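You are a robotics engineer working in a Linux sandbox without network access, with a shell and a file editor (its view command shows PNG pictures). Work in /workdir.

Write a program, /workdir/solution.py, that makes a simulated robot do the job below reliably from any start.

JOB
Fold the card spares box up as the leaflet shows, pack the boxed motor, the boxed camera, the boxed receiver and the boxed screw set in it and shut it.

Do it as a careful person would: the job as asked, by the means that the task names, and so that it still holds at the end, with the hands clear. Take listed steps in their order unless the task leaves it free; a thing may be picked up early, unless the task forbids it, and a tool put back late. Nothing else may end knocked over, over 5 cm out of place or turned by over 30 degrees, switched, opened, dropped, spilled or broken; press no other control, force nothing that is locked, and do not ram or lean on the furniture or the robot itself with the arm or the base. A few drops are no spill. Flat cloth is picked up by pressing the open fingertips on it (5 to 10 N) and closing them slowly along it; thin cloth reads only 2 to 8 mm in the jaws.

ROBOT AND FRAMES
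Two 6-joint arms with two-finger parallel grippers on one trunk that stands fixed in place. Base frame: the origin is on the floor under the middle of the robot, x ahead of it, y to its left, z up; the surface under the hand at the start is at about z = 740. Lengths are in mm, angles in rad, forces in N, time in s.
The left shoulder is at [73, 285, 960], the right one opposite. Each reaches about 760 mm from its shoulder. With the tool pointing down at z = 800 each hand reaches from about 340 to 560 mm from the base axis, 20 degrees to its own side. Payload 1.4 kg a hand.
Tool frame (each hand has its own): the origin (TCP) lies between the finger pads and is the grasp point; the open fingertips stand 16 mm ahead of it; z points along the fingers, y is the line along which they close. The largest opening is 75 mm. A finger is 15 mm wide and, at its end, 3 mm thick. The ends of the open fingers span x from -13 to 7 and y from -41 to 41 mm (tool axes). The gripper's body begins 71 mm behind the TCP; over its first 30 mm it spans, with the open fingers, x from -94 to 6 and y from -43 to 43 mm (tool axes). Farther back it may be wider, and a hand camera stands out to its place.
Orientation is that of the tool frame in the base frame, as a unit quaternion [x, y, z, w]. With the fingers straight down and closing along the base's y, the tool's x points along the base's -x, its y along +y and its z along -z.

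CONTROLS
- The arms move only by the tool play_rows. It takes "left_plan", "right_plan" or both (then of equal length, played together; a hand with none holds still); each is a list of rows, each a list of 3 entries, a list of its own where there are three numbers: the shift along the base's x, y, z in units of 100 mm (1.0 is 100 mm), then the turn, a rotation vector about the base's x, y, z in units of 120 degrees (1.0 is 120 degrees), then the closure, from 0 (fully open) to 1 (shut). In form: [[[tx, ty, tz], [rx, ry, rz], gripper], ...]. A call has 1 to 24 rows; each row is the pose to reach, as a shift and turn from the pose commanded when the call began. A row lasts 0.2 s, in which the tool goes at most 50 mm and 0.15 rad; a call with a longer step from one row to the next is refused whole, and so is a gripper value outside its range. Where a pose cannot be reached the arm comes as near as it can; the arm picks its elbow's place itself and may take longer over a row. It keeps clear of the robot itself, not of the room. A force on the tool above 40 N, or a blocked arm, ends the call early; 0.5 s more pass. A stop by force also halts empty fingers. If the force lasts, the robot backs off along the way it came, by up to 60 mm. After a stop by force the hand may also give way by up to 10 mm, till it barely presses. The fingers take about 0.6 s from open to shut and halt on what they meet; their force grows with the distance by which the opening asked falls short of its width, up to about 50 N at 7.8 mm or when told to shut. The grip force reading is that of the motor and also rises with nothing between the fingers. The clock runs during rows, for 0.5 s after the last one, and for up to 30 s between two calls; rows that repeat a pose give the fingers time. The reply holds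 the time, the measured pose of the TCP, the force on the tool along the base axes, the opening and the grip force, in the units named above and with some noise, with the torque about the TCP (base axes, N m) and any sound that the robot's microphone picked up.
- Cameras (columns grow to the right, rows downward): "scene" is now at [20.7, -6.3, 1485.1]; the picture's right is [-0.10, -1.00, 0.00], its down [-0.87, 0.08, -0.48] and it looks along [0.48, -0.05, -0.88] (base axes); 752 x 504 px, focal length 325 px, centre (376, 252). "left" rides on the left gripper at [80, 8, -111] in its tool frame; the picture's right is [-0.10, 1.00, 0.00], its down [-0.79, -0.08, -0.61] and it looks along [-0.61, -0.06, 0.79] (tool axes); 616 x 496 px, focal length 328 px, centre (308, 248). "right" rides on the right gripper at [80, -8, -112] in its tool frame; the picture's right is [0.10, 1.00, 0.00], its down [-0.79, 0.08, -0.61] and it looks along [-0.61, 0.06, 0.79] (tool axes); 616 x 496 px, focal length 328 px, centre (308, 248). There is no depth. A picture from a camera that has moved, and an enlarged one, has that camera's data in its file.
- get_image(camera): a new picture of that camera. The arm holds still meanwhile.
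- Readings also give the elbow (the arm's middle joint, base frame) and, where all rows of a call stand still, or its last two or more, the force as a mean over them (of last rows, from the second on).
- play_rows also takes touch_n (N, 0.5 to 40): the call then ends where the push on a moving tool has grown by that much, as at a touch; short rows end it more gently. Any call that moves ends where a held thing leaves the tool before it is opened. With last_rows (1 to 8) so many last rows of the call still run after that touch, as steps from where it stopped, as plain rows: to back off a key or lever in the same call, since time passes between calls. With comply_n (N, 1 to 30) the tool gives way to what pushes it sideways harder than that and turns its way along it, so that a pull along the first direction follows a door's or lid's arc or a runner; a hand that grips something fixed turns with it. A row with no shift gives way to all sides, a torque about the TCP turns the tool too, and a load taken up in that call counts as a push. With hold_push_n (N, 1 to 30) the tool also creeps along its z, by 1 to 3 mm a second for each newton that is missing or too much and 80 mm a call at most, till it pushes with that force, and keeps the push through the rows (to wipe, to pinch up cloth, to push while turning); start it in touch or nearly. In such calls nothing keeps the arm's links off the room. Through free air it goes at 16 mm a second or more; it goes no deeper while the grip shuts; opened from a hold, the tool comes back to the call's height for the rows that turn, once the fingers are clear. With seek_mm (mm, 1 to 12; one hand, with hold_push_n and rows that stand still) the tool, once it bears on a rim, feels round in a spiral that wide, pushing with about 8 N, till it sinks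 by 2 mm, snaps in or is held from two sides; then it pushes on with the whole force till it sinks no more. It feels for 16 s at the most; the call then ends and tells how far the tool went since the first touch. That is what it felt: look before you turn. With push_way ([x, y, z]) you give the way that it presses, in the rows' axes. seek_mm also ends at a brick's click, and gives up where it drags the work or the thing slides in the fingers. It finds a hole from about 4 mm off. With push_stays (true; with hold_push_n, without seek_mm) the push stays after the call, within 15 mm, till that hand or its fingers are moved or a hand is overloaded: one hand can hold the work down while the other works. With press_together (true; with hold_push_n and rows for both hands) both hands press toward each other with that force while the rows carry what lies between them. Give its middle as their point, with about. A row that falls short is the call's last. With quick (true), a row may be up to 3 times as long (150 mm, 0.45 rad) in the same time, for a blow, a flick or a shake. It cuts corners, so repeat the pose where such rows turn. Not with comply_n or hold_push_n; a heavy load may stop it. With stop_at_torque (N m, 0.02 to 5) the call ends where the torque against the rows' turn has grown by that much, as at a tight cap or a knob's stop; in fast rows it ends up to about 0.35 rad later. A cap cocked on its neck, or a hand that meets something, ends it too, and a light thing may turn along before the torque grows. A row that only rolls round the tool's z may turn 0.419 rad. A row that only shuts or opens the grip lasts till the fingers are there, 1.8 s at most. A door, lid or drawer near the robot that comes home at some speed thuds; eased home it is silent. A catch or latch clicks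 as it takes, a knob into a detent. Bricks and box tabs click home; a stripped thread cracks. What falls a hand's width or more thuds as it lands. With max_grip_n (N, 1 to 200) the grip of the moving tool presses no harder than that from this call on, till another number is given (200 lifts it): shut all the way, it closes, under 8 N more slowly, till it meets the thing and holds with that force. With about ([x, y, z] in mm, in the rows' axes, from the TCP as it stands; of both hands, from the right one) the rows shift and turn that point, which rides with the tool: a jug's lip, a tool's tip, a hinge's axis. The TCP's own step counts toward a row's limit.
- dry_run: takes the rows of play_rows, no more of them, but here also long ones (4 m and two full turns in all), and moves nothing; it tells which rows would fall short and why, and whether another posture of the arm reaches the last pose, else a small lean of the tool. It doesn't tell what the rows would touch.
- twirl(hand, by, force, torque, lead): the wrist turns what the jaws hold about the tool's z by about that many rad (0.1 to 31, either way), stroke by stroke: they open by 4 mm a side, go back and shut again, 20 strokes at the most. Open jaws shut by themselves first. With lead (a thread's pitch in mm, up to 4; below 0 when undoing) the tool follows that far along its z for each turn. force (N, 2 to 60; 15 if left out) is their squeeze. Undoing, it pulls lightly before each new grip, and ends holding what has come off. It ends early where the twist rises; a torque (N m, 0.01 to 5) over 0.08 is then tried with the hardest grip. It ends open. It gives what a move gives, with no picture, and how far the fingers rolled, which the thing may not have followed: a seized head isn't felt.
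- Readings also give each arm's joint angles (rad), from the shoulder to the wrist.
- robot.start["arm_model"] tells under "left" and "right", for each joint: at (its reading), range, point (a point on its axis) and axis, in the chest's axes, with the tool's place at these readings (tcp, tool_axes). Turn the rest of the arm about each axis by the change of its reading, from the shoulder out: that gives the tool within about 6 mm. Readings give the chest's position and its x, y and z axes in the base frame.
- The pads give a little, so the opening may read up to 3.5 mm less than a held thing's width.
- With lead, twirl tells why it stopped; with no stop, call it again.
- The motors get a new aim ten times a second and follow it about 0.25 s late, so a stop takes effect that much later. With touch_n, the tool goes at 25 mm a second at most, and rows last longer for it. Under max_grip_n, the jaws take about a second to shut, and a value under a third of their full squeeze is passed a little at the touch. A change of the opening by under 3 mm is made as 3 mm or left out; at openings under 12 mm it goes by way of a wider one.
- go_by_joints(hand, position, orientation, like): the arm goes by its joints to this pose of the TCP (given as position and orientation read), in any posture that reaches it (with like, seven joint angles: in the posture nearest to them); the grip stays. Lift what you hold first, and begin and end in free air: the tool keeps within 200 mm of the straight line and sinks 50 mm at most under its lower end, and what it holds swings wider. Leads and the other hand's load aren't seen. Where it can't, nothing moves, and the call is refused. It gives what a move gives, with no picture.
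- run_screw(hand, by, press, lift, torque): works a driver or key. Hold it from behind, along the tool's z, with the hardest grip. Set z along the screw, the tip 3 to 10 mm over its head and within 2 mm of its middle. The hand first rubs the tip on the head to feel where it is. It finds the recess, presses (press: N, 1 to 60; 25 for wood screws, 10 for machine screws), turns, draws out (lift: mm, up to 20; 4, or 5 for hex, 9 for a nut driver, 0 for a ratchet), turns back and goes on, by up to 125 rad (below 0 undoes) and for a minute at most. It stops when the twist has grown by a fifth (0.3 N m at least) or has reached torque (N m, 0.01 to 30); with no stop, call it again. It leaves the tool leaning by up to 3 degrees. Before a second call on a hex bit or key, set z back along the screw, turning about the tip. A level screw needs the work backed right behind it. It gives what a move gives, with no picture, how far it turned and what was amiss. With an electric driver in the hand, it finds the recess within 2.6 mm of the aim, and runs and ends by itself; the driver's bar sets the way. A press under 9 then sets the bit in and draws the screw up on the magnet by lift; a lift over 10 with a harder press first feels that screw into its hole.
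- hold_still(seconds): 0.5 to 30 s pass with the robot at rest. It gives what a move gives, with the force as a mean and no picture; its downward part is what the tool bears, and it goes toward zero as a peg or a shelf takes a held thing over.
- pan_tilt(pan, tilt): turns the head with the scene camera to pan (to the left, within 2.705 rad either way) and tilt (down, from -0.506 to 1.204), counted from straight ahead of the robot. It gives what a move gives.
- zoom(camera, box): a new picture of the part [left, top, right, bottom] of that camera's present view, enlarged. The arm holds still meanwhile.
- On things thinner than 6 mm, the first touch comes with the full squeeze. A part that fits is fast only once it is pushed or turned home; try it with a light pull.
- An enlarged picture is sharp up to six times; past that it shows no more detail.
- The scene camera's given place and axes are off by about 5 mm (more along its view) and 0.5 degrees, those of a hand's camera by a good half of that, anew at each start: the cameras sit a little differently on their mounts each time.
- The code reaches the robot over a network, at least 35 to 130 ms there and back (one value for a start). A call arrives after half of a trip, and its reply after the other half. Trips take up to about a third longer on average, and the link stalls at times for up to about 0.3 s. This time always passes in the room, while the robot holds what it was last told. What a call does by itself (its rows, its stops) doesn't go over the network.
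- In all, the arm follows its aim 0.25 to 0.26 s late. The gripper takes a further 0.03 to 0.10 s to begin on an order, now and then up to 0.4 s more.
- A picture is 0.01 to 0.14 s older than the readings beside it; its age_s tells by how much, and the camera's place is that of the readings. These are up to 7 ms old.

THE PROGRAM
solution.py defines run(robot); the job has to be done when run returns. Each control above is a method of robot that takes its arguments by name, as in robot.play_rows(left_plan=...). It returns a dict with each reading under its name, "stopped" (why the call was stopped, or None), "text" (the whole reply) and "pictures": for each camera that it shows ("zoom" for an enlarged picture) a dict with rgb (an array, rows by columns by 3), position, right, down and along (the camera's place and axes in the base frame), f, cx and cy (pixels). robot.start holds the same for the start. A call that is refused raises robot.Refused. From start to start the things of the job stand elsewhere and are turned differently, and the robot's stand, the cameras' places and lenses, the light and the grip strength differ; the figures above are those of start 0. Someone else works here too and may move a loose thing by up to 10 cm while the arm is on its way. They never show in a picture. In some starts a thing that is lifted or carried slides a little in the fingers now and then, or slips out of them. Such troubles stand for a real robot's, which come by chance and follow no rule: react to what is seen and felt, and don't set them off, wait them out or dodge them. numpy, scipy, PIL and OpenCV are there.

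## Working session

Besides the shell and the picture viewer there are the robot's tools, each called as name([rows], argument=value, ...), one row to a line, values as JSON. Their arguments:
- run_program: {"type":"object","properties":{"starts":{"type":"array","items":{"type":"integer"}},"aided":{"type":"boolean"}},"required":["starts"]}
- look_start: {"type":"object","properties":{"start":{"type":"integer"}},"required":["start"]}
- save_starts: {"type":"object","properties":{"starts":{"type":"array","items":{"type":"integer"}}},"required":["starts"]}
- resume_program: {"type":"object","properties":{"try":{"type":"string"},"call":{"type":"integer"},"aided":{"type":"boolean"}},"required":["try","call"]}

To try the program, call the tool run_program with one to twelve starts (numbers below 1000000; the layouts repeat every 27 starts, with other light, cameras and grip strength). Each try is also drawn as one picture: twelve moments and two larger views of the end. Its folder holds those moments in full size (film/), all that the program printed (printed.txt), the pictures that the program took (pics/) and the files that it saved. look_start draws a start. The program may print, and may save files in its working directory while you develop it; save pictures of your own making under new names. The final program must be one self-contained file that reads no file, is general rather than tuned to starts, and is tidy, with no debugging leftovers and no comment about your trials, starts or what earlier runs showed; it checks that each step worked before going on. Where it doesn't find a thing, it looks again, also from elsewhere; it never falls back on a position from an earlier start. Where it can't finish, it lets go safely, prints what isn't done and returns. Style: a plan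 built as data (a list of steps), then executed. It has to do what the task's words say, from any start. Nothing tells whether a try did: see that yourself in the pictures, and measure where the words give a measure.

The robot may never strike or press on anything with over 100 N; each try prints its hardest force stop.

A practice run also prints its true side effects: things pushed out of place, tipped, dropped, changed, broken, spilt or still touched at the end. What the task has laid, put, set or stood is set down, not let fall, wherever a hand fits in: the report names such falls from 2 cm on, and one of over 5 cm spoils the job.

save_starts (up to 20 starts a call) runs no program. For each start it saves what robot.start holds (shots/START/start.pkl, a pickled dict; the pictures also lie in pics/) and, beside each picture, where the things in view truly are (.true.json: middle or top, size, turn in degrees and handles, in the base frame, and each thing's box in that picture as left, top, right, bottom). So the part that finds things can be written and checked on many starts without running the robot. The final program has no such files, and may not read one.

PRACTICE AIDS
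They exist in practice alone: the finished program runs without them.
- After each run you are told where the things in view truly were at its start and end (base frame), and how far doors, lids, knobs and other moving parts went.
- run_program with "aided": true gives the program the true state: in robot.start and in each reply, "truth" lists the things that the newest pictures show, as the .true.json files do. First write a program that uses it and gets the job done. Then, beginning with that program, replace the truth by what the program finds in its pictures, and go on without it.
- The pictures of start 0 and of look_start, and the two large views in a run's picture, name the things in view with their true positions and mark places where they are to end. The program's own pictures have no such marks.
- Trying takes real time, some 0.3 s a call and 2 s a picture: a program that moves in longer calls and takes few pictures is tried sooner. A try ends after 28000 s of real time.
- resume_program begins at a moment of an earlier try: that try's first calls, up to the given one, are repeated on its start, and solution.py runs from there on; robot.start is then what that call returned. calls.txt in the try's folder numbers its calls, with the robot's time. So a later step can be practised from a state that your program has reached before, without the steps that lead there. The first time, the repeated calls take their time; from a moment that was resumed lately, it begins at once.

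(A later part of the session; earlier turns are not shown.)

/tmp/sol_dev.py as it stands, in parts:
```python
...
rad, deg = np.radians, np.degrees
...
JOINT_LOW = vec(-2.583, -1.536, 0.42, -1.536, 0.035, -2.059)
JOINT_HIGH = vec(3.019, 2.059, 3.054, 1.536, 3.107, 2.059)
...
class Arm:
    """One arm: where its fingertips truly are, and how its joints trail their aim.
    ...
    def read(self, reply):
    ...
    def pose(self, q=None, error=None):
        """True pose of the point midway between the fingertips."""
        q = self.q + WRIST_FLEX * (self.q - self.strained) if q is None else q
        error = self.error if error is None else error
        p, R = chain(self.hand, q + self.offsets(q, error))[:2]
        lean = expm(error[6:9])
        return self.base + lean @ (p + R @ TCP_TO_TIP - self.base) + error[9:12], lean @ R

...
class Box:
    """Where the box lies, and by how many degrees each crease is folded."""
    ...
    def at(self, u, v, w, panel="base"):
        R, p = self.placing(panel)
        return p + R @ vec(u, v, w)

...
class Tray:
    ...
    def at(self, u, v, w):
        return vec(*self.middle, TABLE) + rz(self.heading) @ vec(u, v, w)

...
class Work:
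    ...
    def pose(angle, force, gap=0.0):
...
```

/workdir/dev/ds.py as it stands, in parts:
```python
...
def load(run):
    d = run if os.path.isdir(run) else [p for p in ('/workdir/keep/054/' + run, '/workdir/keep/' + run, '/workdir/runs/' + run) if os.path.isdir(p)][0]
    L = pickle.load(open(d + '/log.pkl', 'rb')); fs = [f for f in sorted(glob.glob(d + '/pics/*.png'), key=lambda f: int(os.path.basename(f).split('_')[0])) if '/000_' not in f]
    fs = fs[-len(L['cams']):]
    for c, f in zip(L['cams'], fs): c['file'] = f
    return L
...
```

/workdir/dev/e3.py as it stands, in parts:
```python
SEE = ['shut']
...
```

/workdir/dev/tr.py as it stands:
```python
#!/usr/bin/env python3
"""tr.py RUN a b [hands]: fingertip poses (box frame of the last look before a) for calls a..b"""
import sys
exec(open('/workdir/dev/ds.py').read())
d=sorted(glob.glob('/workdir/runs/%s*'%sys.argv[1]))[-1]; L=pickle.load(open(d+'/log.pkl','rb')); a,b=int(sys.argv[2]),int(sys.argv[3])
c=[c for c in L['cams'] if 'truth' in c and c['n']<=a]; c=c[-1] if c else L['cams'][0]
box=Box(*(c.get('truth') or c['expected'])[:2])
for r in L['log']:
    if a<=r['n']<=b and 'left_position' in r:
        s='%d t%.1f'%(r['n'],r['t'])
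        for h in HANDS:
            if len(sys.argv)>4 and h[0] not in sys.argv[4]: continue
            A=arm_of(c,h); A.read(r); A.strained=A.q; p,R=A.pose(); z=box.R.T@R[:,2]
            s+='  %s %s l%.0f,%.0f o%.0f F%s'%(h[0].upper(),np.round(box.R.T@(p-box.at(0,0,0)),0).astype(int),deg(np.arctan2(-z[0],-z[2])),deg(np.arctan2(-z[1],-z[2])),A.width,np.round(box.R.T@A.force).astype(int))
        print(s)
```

```bash
cd /workdir; for s in 6 15 17 24 16 19 22; do echo == $s; ALL=1 dev/oo 068_start$s 'MARK leant' 190 | grep -E "astride|alone|backed|sweep| in |home L|#" | sed 's/ o7[0-9.]*//; s/ o0.0//; s/^ \. [0-9]* //' | cut -c1-110; done; grep -n "SEE" dev/x.py | head -3
```

```text
== 6
astride L [ 26 47 148] l2,40 F[3 1 0] R [ -6 -30 168] l2,-44 o23.6 F[5 2 3]
alone L [ 24 61 190] l3,41 F[ 2 -1 0] R [-55 -34 105] l-6,-43 o23.8 F[2 1 1]
backed L [31 -2 66] l21,32 F[0 1 9] R [-50 -34 107] l-8,-43 o23.6 F[2 2 0]
sweep L [29 -2 66] l22,32 F[1 1 9] R [-96 9 64] l7,-39 F[-5 -2 0]
sweep L [29 -3 66] l22,32 F[ 3 1 10] R [-90 7 61] l5,-38 F[-3 3 -2]
sweep L [29 -3 66] l22,32 F[ 5 1 10] R [-81 7 56] l-0,-38 F[ 1 4 -3]
sweep L [29 -4 66] l22,32 F[ 5 1 10] R [-74 4 57] l-5,-37 F[-1 4 -4]
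sweep L [29 -4 66] l22,32 F[ 7 1 12] R [-66 2 58] l-14,-38 F[-3 3 -5]
in L [23 -2 53] l8,31 F[ 6 0 15] R [-69 0 46] l-19,-38 F[-2 0 0]
home L [25 -1 47] l0,30 F[ 1 1 15] R [-93 -14 76] l-19,-39 F[2 3 0]
== 15
astride L [ 23 50 147] l0,39 F[2 1 0] R [ -8 -31 167] l2,-44 o23.6 F[3 2 4]
alone L [ 22 64 187] l1,41 F[ 0 -1 -3] R [-53 -32 109] l-6,-44 o23.8 F[2 2 2]
backed L [29 -3 67] l21,32 F[1 0 9] R [-48 -32 109] l-9,-43 o23.5 F[3 2 0]
sweep L [27 -2 67] l22,32 F[ 1 1 10] R [-94 9 64] l7,-39 F[-3 -3 1]
sweep L [27 -4 67] l22,32 F[ 3 1 13] R [-86 9 62] l4,-39 F[-1 2 -1]
sweep L [27 -4 67] l22,32 F[ 3 0 12] R [-78 9 56] l-1,-38 F[ 1 4 -2]
sweep L [27 -4 67] l22,32 F[ 5 1 13] R [-74 8 57] l-5,-38 F[-1 3 -4]
sweep L [27 -5 67] l22,32 F[ 8 1 14] R [-64 6 59] l-15,-39 F[-2 4 -5]
in L [24 -3 51] l6,30 F[ 4 0 14] R [-70 3 48] l-19,-39 F[-3 1 0]
home L [25 -2 47] l0,30 F[ 0 0 15] R [-92 -13 79] l-19,-39 F[ 3 2 -1]
== 17
astride L [ 23 48 145] l1,40 F[3 1 0] R [-10 -32 167] l2,-43 o23.6 F[3 1 2]
alone L [ 23 61 186] l2,41 F[ 0 0 -3] R [-54 -32 108] l-7,-44 o23.6 F[2 2 2]
backed L [26 -2 65] l20,31 F[ 0 -1 6] R [-50 -33 108] l-9,-43 o23.5 F[1 1 0]
sweep L [25 -2 65] l20,31 F[-1 1 8] R [-94 10 65] l6,-39 F[-3 -2 1]
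sweep L [25 -3 65] l21,32 F[ 3 0 10] R [-90 8 64] l5,-38 F[-2 2 -1]
sweep L [25 -3 65] l21,32 F[4 0 9] R [-81 8 58] l-0,-38 F[ 0 3 -2]
sweep L [25 -3 65] l20,32 F[ 3 2 10] R [-75 7 57] l-6,-38 F[-1 4 -4]
sweep L [25 -3 65] l20,32 F[ 5 0 10] R [-64 5 63] l-15,-38 F[-2 3 -3]
in L [21 -2 49] l5,30 F[ 4 -1 13] R [-46 12 71] l-29,-42 F[-1 0 1]
home L [24 -2 45] l-1,30 F[ 1 -1 13] R [-92 -11 80] l-19,-40 F[ 1 3 -1]
== 24
astride L [ 21 50 142] l0,39 F[ 2 1 -1] R [-13 -31 165] l2,-43 o21.6 F[4 2 2]
alone L [ 22 64 184] l1,41 F[ 0 -1 -2] R [-57 -32 104] l-7,-44 o21.6 F[2 3 0]
backed L [25 -1 62] l19,31 F[ 1 -1 5] R [-54 -33 104] l-9,-43 o21.6 F[2 2 0]
sweep L [24 0 61] l19,31 F[-1 0 7] R [-96 10 63] l6,-39 F[-4 -2 0]
sweep L [24 -1 62] l19,31 F[2 1 8] R [-92 9 63] l5,-39 F[-2 3 -2]
sweep L [24 -2 61] l19,31 F[6 0 9] R [-83 9 56] l-0,-38 F[ 0 3 -3]
sweep L [24 -2 61] l19,31 F[ 4 1 10] R [-75 8 58] l-6,-38 F[ 0 2 -3]
sweep L [24 -2 61] l19,31 F[ 8 0 12] R [-66 9 66] l-15,-39 F[-2 3 -3]
in L [20 -1 46] l4,30 F[ 7 -1 11] R [-49 14 71] l-28,-43 F[-1 -1 1]
home L [20 1 42] l-2,29 F[ 4 -1 11] R [-95 -13 74] l-19,-39 F[ 1 3 -1]
== 16
astride L [ 28 50 146] l3,39 F[ 2 1 -1] R [ -7 -30 169] l3,-44 o23.5 F[4 2 2]
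alone L [ 28 62 188] l3,41 F[ 1 0 -2] R [-55 -33 104] l-6,-44 o23.8 F[ 2 2 -1]
backed L [32 0 65] l21,31 F[1 1 9] R [-52 -34 104] l-8,-43 o23.5 F[2 1 0]
sweep L [31 0 65] l21,31 F[-1 1 9] R [-96 12 65] l7,-39 F[-4 -3 1]
sweep L [30 -1 65] l21,31 F[ 4 1 10] R [-89 11 61] l4,-39 F[-1 4 -1]
sweep L [30 -1 65] l21,32 F[ 5 -1 11] R [-81 10 56] l-0,-39 F[ 2 5 -3]
sweep L [30 -1 65] l21,32 F[ 5 1 10] R [-72 7 58] l-6,-38 F[ 0 4 -4]
 # 424 stopped in row 6 (right hand): the arm was blocked (hand on something outside); the commanded pose is n
FAILED shut the lid stopped in row 6 (right hand): the arm was blocked (hand on something outside); the comman
== 19
astride L [ 27 52 147] l1,39 F[ 3 1 -1] R [ -3 -28 170] l2,-44 o23.7 F[5 2 4]
alone L [ 23 61 189] l2,41 F[ 0 -1 -1] R [-54 -32 106] l-6,-43 o23.7 F[3 3 1]
backed L [32 -2 68] l22,32 F[ 2 0 12] R [-49 -32 106] l-8,-43 o23.7 F[3 2 0]
sweep L [31 -2 68] l23,32 F[ 2 -1 12] R [-95 7 64] l7,-39 F[-5 -2 1]
sweep L [30 -3 69] l23,32 F[ 2 1 13] R [-82 7 62] l3,-38 F[ 0 2 -1]
sweep L [30 -3 69] l23,32 F[ 5 0 12] R [-76 7 59] l-1,-38 F[ 1 3 -1]
sweep L [30 -3 68] l23,32 F[ 5 2 13] R [-72 6 58] l-6,-38 F[ 1 3 -2]
 # 452 stopped in row 6 (right hand): the arm was blocked (hand on something outside); the commanded pose is n
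FAILED shut the lid stopped in row 6 (right hand): the arm was blocked (hand on something outside); the comman
== 22
astride L [ 27 49 148] l2,39 F[3 0 0] R [ -6 -29 170] l2,-44 o23.8 F[2 0 2]
alone L [ 29 61 188] l1,41 F[ 0 -1 -3] R [-54 -32 107] l-6,-44 o23.8 F[2 3 1]
backed L [32 -1 68] l22,32 F[ 2 1 10] R [-49 -33 107] l-8,-43 o23.4 F[4 2 1]
sweep L [32 -1 68] l22,32 F[ 3 1 13] R [-95 9 64] l7,-38 F[-4 -2 1]
sweep L [31 -2 68] l22,32 F[ 3 2 14] R [-89 7 61] l5,-38 F[-1 2 -2]
sweep L [31 -3 68] l22,32 F[ 4 0 13] R [-80 7 55] l-0,-38 F[ 1 3 -3]
sweep L [31 -3 68] l22,32 F[ 6 2 15] R [-74 5 57] l-5,-37 F[ 0 4 -4]
 # 440 stopped in row 6 (right hand): the arm was blocked (hand on something outside); the commanded pose is n
FAILED shut the lid stopped in row 6 (right hand): the arm was blocked (hand on something outside); the comman
1:SMOKE = False; SEE = False
33:        if SEE is True or SEE and any(k in s.step for k in SEE):
```

```bash
cd /workdir; ls runs/068_start21/film | tr '\n' ' '; for s in 21 13 16 19 22 6; do grep -E "^(43[0-9]|42[0-9]|45[0-2]|440)\b" runs/068_start$s/calls.txt | sed -n '1p;$p' | cut -c1-60; done; tail -3 runs/068_start21/calls.txt | cut -c1-200; python3 dev/tr.py 068_start21 432 443 r | cut -c1-170
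```

```text
00_0s.png 01_42s.png 02_88s.png 03_113s.png 04_187s.png 05_274s.png 06_380s.png 07_530s.png 08_738s.png 09_870s.png 10_1025s.png 11_1173s.png 420 1095.5 s zoom
440 1138.7 s play_rows
420 1085.4 s zoom
440 1136.7 s play_rows
420 1085.9 s play_rows
431 1107.0 s zoom
420 1104.8 s play_rows
452 1176.0 s play_rows
420 1076.0 s zoom
440 1119.0 s play_rows
420 1101.8 s play_rows
439 1164.2 s zoom
446 1169.3 s play_rows
447 1169.4 s zoom
448 1172.5 s zoom
432 t1123.3  R [-52 -32 104] l-7,-43 o21 F[2 2 0]
433 t1126.2  R [-50 -32 104] l-8,-43 o21 F[ 3  2 -1]
434 t1127.5  R [-51 -30 124] l-7,-44 o21 F[ 1  0 -2]
435 t1131.1  R [-105   10   66] l6,-38 o0 F[-4 -3  1]
436 t1132.8  R [-90  10  66] l5,-38 o0 F[-4 -3  1]
437 t1134.2  R [-74  11  64] l1,-39 o0 F[ 1  3 -1]
438 t1135.4  R [-72  11  63] l-2,-39 o0 F[2 3 0]
439 t1136.8  R [-66  14  67] l-8,-40 o0 F[0 2 1]
440 t1138.7  R [-13  13  88] l-29,-44 o0 F[4 4 0]
441 t1141.7  R [-33  11  79] l-30,-43 o0 F[ 2  3 -1]
442 t1144.0  R [-95 -10  78] l-19,-39 o0 F[ 2  3 -1]
443 t1145.8  R [-95 -10  78] l-19,-39 o0 F[ 2  3 -2]
```

```bash
cd /workdir; cat > /tmp/a.py <<'E'
exec(open('/workdir/dev/v.py').read())
for d,ns in (('13',(435,436,437)),('16',(423,424)),('19',(451,452)),('22',(439,440)),('6',None),('15',None)):
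    L=pickle.load(open('/workdir/keep/068/068_start%s/log.pkl'%d,'rb')); st=L['states']['low']; n0=st['n']; e=st['extra']; b=Box(e['middle'],e['angle'])
    a=Arm.__new__(Arm); a.__dict__.update(st['arms']['right'])
    for r in L['log']:
        if n0+5<=r['n']<=n0+6:
            a.read(r); a.strained=a.q; p,R=a.pose(); q=a.q
            print(d,r['n'],'t%.1f'%r['t'],deg(q).round(),'slack',deg(np.minimum(q-JOINT_LOW,JOINT_HIGH-q)).round(),(b.R.T@(p-b.at(0,0,0))).round(),b.R.T@a.force, np.round(r['right_torque'],2).tolist())
E
python3 /tmp/a.py; grep -h -B1 -A1 "blocked" runs/068_start19/out.txt | head -4 | cut -c1-200
```

```text
13 436 t1123.9 [ 60.  37.  98.   7.  71. -34.] slack [113.  81.  74.  81.  69.  84.] [-71.   7.  59.] [-0.6  5.4 -4.3] [0.01, 0.11, -0.01]
13 437 t1126.2 [ 62.  35. 104.  -2.  76. -36.] slack [111.  83.  71.  86.  74.  82.] [-67.   7.  58.] [-2.7  0.9  0.9] [0.02, -0.02, -0.05]
16 423 t1089.9 [ 58.  37.  99.   8.  71. -38.] slack [115.  81.  75.  80.  69.  80.] [-70.   8.  61.] [ 0.4  3.9 -4. ] [-0.05, 0.14, -0.06]
16 424 t1092.2 [ 60.  35. 105.  -0.  77. -41.] slack [113.  83.  70.  88.  75.  77.] [-67.   7.  59.] [-1.8 -0.9  1. ] [0.07, -0.04, -0.02]
19 451 t1173.7 [ 55.  42.  91.  14.  63. -45.] slack [118.  76.  67.  74.  61.  73.] [-70.   7.  59.] [ 0.5  3.4 -2.2] [0.04, 0.05, -0.04]
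19 452 t1176.0 [ 57.  40.  98.   4.  69. -47.] slack [116.  78.  74.  84.  67.  70.] [-66.   7.  56.] [-1.2  0.2 -0.4] [0.03, -0.01, -0.04]
22 439 t1116.8 [ 59.  37.  99.   8.  70. -35.] slack [114.  81.  75.  81.  68.  83.] [-72.   6.  58.] [ 0.4  4.2 -4. ] [-0.01, 0.07, 0.01]
22 440 t1119.0 [ 61.  35. 104.  -0.  76. -38.] slack [112.  83.  71.  88.  74.  80.] [-65.   4.  58.] [-1.1 -0.1  0.1] [0.02, -0.04, -0.01]
6 422 t1104.4 [ 57.  36. 102.   9.  70. -35.] slack [116.  82.  73.  79.  68.  83.] [-71.   5.  59.] [-1.3  4.1 -3.9] [0.01, 0.1, 0.01]
6 423 t1106.2 [ 58.  34. 107.   0.  77. -38.] slack [115.  84.  68.  88.  75.  80.] [-63.   3.  61.] [-2.9  3.5 -5.2] [0.02, 0.08, -0.05]
15 439 t1116.4 [ 56.  38.  99.  12.  71. -35.] slack [117.  80.  75.  76.  69.  83.] [-72.   8.  60.] [-0.8  3.1 -3.7] [-0.03, 0.18, -0.01]
15 440 t1118.2 [ 58.  35. 105.   3.  78. -38.] slack [115.  83.  70.  85.  76.  80.] [-61.   6.  62.] [-1.5  4.3 -4.6] [-0.02, 0.15, -0.02]
    . 222 ear L [-40  49   2] l1,25 o0.0 F[ 3  1 23] R [113 -98  24] l-23,4 o12.9 F[-1 -1  0]
  # 225 stopped in row 16 (right hand): the arm was blocked; the commanded pose is now the measured one
FAILED firm the right back ear stopped in row 16 (right hand): the arm was blocked; the commanded pose is now the measured one
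  # 226 right hand out of reach, approached as far as the arm can: row 1 (row 1: joint 3, 4 at its end (1 is at the shoulder); short by 4.0 mm and 0.017 rad)
```

```bash
cd /workdir
dev/oo 068_start20 'MARK pack the boxed motor 0' 170 | head -14; ALL=1 dev/oo 068_start20 'MARK raise the front wall 0' 150 | head -16; ALL=1 dev/oo 068_start19 'MARK firm the right back ear 0' 150 | head -10
```

```text
M pack the boxed motor 0
 sight boxed motor True uv [ -77.3 -246.9] hd -75 size (44, 44, 30) err [-0.9 -1.5] -0 z 759 tilt 0
 # 382 right hand out of reach, row 4 (row 4: the arm would meet the robot's body; short by 4.0 mm and 0.0 rad)
 # 383 right hand out of reach, row 1 (row 1: the arm would meet the robot's body; short by 5.0 mm and 0.0 rad)
 # 386 right hand out of reach, row 1 (row 1: the arm would meet the robot's body; short by 6.0 mm and 0.0 rad)
 # 387 right hand out of reach, row 1 (row 1: the arm would meet the robot's body; short by 8.0 mm and 0.0 rad)
 # 388 right hand out of reach, row 1 (row 1: the arm would meet the robot's body; short by 7.0 mm and 0.0 rad)
 # 389 right hand out of reach, row 1 (row 1: the arm would meet the robot's body; short by 7.0 mm and 0.0 rad)
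 # 390 right hand out of reach, row 1 (row 1: the arm would meet the robot's body; short by 6.0 mm and 0.0 rad)
 # 391 right hand out of reach, row 1 (row 1: the arm would meet the robot's body; short by 7.0 mm and 0.0 rad)
FAILED pack the boxed motor the right hand did not get hold of the boxed motor
396 LOOK 345,60,-15 m0.60 err -1,-1,0.5 F=90 top=79 in=100 B=41 lid=-1 tk=57 L=89 lfe=90 lbe=90 lw=88 R=90 rfe=90 rbe=89 rw=88
 sight boxed motor True 1.38 uv [ -77.4 -246.3] hd -75 size (44, 44, 30) err [-0.9 -0.8] -0 z 759 tilt 0
M pack the boxed motor 1
M raise the front wall 0
 # 157 stopped in row 6 (left hand): the force on the tool passed its limit at 40 N (the readings are from after the stop); the commanded pose is now 
FAILED raise the front wall stopped in row 6 (left hand): the force on the tool passed its limit at 40 N (the readings are from after the stop); the c
163 LOOK 370,61,-2 m0.71 err -2,-1,-0.0 F=-0 top=-0 in=-0 B=2 lid=1 tk=-1 L=71 lfe=73 lbe=73 lw=0 R=70 rfe=81 rbe=87 rw=-0
M raise the front wall 1
 . 173 under L [-159 80 5] l0,38 o0.0 F[0 5 4] R [ -10 -107 65] l-2,-19 o2.2 F[-3 -1 0]
 . 176 rests L [-158 80 5] l0,38 o0.0 F[0 1 2] R [ -19 -120 129] l-9,-20 o30.0 F[ 0 0 -1]
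 . 180 held L [-161 78 4] l1,38 o0.0 F[ 1 2 -4] R [ 0 -31 0] l-4,-25 o74.6 F[ 1 1 23]
 . 181 35 L [-144 78 36] l-1,38 o0.0 F[-4 9 -3] R [ 0 -31 0] l-4,-25 o74.6 F[ 1 0 24]
 . 182 70 L [-85 68 87] l-4,35 o0.0 F[-2 -1 -3] R [ 0 -31 0] l-4,-25 o74.6 F[ 0 1 24]
 . 183 over L [-75 60 78] l6,28 o0.0 F[-13 3 13] R [ 0 -31 0] l-4,-25 o74.4 F[ 4 2 22]
187 LOOK 361,52,-2 m0.73 err -1,0,-0.4 F=51 R=73 
M set the sides upright 0
 . 191 upright L [-15 101 28] l0,30 o0.0 F[-1 5 -2] R [ -15 -101 26] l-1,-31 o0.0 F[-2 -6 0]
195 LOOK 362,51,-1 m0.79 err -2,-0,0.1 L=86 lfe=84 R=88 rfe=85 
M roll the inner wall over 0
M firm the right back ear 0
 . 222 ear L [-40 49 2] l1,25 o0.0 F[ 3 1 23] R [113 -98 24] l-23,4 o12.9 F[-1 -1 0]
 # 225 stopped in row 16 (right hand): the arm was blocked; the commanded pose is now the measured one
FAILED firm the right back ear stopped in row 16 (right hand): the arm was blocked; the commanded pose is now the measured one
 # 226 right hand out of reach, row 1 (row 1: joint 3, 4 at its end (1 is at the shoulder); short by 4.0 mm and 0.017 rad)
231 LOOK 385,161,-7 m0.83 err -2,-1,0.2 F=89 top=82 in=97 B=1 lid=1 tk=-1 L=90 lfe=90 lbe=94 lw=1 R=90 rfe=90 rbe=83 rw=-1
M raise the back wall and lid 0
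238 HELD 371,154,-3 m0.84 err -1,-1,0.3 p18/18 
 . 242 under L [188 113 15] l-13,47 o0.0 F[ 6 3 -2] R [-78 -38 -1] l-19,-44 o8.9 F[1 0 8]
 . 243 32 L [191 117 20] l-16,48 o0.0 F[3 1 0] R [-69 -39 -1] l-2,-42 o8.5 F[-1 -3 5]
```

```bash
cd /workdir && ls && wc -l src/*.py dev/*.py
```

```text
dev
keep
pics
runs
shots
solution.py
src
start0
    66 src/10_math.py
   290 src/20_arm.py
   111 src/25_box.py
   158 src/30_vision.py
   201 src/35_track.py
   124 src/37_parts.py
   115 src/40_calib.py
    68 src/45_work.py
   416 src/50_fold.py
   279 src/55_lid.py
    99 src/60_pack.py
   141 src/70_plan.py
    53 dev/a1.py
    26 dev/a2.py
    27 dev/a3.py
    16 dev/a4.py
    15 dev/a5.py
    10 dev/a6.py
    59 dev/dbg.py
    20 dev/ds.py
    14 dev/e1.py
    33 dev/e2.py
     4 dev/e3.py
     2 dev/e4.py
     5 dev/e5.py
     4 dev/e6.py
    20 dev/kin.py
   117 dev/lib.py
    21 dev/m.py
    26 dev/off.py
     7 dev/p.py
    59 dev/plan.py
    44 dev/scan.py
   131 dev/smoke.py
    15 dev/tr.py
    18 dev/u1.py
    42 dev/util.py
    30 dev/v.py
    36 dev/v1.py
     8 dev/v2.py
    23 dev/v3.py
    35 dev/w1.py
    40 dev/w2.py
    70 dev/x.py
  3098 total
# NOTES (dev only)
Leaflet: 1 flat, 2 sides up, 3 four ears in, 4 front wall up, 5 roll inner wall over (tabs in slots), 6 back wall+lid up, 7 wings+tuck in, 8 lid shut (wings inside sides, tuck inside front wall).
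Box frame: u front->back (angle = yaw+90deg), v left, origin base middle. table z=740, card ~2.6-3 thick, hinge z~741.4
 hinges: sides v=+-96.5 (to 142, u +-73.5); front u=-76.5; walltop u=-121.7; inner u=-128.6 (to -172.5, tabs to -175.3 at v 37..70; half w 94.3->91.3)
 ears hinge u=+-73.2, v 100.2..140.5; front to u=-132.6 (chamfer -112.5/130.5), back to 126 (chamfer 107/131)
 back u=76.5 (half w 97.3); lid hinge u=122.7; tuck hinge u=265.3 (half 87.3 -> 76 at 303); wings hinge v=91.5, to 129.8 (u 169..245)
 slots u -73..-68.3, v 35..72
Layouts: box x 328..478, y 50..204, yaw -64..-121; tray 200x200x10 (floor z 744) ~280 to the right of box. motor 44x44x30 black, camera 52x38x28 orange, receiver 54x34x20 blue, screws 48x34x22 green. orange cloth behind tray, leaflet behind the blank, white bin at left.
truth lists only 16 things. run_program output is long (~2k tokens/start). dev/util.py: load/proj/rect helpers.
Kinematics exact (dev/lib.py fk/ik): base (60,+-300), shoulder +20 at z960, upper 264, forearm (245,60), wrist 74, tool z166.3 x44.
Dev: dev/mk.sh exp.py concatenates dev/lib.py + experiment into solution.py
Gripper: wedge fingers, straight edge on camera side (+x), flare to -x and outward y; camera = 22mm cube on a stalk. dev/m.py RUN|last cols width [names] -> pics/m.png montage. pics/ numbering != call numbers (match by order).
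get_image replies hold no readings. 3 starts x (110 calls, 53 pics) = 3 min.
CALIB (dev/a1.py PnP on blank outline OUT in dev/util.py (good to 0.2mm; wing curve needs +1.5), dev/a2.py): true arm = wrist joint offsets (up to 7 deg) + base offset (up to 35mm, ~1deg) + wrist gravity flex 0.55deg/Nm + cam mount(2mm,.2deg); residual 0.7mm rms (backlash ~0.3deg). Scene cam error up to 18mm at table. Tracking lag (stiction) +-8..14mm.
Joint dead band (lag by direction): j0 .4deg, j1 1.7, j2 .9, wrist .9 -> feedforward in joint space. force reading is NOT useful to recover cmd.
Real code in parts: src/10_math.py 20_arm.py 30_vision.py ... ; dev/b.sh EXP builds solution.py = src/* + dev/dbg.py + EXP
src 10..40 work: find_blank + calibrate (8 views/hand, 37 calls), feedforward tracking 1-2mm; settle() overshoots (not needed so far).
Experiments: def experiment(rig, st); dbg() -> out.txt (dev/o prints); mark(rig,tag,**extra) saves state; dev/b.sh EXP RUN TAG embeds state for resume_program. SPY.show() prints truth angles after a picture. 006_start1 call 37 = 'cal'.
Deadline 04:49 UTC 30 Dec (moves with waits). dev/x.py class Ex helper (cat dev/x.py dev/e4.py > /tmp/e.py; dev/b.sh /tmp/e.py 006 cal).
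PHYSICS: flap lifted by friction with UPRIGHT finger (tilt 0 or -10), pressed 10mm beyond edge (~4N); tilt>=8deg outward rides over. Tip on card reads w=3.6, on table 0.7. Hold-down cmd w=-12 gives 8N. Wrist is soft (~0.5N/mm). White tub at left: left forearm hits it at 65deg outward tilt.
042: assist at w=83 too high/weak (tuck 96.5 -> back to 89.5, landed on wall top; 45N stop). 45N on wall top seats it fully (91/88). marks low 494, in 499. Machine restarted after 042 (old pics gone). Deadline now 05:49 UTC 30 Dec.
043: passive shoehorn (R tip inside wall, lean 24) gets tuck(90) in (sticks a while), lid 92, NO click, springs open => no latch; hold must come from tuck spring (set ~55, max ~108) (+friction). Wing rear edges on ears hold B. Don't pre-bend lid crease (B must rise first). Replay of 470 calls takes ~20 min real.
PLAN C: tuck prefold only 108; close: L hook to total 148, R fingertip on tuck face r24, L moves to rear edge (r17) presses 12N, R pushes tuck to 103 + down (position feedback), R presses home, hold 20 s.
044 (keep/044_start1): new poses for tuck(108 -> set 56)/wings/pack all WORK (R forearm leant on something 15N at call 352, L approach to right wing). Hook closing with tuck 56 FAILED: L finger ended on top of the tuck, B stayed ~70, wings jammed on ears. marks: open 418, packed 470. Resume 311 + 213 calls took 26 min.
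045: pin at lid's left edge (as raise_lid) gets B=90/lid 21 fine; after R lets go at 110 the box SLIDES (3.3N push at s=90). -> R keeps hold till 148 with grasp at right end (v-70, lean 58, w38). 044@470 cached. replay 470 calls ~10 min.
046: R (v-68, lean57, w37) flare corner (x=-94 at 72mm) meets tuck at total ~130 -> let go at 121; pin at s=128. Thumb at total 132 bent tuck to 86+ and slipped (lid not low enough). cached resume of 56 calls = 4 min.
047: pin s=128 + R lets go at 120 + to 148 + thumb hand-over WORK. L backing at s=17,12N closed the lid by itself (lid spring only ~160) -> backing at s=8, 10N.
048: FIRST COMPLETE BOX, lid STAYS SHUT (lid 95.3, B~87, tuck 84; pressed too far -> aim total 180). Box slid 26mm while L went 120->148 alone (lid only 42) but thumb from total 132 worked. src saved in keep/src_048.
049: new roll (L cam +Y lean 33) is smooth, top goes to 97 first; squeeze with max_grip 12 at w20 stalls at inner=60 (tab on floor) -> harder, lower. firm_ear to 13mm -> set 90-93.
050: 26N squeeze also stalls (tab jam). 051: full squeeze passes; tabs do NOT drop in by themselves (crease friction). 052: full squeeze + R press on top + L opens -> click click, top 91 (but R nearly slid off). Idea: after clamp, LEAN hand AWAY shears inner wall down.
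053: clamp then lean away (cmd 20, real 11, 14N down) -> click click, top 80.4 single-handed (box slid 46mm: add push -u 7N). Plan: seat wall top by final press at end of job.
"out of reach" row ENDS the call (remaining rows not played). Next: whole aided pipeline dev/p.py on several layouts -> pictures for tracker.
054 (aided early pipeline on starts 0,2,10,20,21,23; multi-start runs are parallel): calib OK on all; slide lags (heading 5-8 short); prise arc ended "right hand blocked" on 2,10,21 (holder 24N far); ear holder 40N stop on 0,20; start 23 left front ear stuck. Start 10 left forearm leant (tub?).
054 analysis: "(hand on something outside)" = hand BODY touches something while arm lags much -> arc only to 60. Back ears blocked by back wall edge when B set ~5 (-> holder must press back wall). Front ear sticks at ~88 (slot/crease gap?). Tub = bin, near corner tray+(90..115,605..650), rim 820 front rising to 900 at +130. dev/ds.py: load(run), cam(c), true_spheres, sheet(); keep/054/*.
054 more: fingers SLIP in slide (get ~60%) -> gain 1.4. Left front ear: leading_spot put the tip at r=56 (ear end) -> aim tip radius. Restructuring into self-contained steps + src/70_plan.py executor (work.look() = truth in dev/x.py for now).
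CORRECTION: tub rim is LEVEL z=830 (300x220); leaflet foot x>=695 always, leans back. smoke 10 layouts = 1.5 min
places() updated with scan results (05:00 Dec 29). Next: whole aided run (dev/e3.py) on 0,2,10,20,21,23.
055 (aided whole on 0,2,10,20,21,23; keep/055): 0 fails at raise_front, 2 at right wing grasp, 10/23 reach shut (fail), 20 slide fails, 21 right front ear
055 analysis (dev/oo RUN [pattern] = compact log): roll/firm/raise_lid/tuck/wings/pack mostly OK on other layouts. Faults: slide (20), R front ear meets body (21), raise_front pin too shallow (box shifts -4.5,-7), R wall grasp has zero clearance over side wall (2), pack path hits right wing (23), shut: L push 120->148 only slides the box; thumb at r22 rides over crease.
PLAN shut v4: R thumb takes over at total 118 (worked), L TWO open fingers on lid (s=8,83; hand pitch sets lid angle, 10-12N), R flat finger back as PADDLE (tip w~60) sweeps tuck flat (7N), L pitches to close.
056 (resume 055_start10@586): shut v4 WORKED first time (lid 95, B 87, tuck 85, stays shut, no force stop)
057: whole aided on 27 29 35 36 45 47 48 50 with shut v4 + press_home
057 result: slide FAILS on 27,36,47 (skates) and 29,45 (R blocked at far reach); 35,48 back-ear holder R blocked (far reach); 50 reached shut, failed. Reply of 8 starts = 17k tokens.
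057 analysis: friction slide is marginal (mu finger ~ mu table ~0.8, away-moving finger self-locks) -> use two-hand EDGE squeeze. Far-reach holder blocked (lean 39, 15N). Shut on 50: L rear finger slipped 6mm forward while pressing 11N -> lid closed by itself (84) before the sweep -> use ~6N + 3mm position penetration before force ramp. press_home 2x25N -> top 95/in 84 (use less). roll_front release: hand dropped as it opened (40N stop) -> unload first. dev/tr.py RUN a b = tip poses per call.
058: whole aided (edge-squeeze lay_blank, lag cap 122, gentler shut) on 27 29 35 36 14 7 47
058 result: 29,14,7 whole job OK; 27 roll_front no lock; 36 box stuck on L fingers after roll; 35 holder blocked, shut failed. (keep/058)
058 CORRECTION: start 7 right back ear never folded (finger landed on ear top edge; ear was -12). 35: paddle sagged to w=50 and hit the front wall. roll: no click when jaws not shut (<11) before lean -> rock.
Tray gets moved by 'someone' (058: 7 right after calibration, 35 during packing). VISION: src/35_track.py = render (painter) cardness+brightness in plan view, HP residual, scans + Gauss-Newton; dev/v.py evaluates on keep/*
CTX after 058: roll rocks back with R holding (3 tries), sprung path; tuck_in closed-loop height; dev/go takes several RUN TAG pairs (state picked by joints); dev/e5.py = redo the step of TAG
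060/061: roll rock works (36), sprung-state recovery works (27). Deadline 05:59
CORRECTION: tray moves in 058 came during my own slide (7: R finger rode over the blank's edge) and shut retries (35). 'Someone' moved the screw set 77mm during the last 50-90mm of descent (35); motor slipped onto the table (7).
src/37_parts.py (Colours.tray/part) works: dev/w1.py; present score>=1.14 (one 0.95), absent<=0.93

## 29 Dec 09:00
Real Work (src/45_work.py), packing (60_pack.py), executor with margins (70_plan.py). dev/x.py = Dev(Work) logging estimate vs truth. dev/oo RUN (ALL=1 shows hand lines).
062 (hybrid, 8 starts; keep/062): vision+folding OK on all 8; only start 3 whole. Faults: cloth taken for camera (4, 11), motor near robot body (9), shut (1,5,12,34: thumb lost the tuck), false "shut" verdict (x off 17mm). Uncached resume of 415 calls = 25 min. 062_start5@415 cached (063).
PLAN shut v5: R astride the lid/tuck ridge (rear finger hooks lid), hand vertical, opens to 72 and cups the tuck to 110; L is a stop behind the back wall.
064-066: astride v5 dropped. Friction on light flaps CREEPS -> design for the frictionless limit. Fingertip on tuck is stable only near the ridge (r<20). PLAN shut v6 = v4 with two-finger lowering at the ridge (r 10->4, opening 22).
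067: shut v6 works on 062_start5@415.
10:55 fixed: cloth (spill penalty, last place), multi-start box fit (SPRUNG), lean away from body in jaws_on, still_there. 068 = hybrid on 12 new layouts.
```

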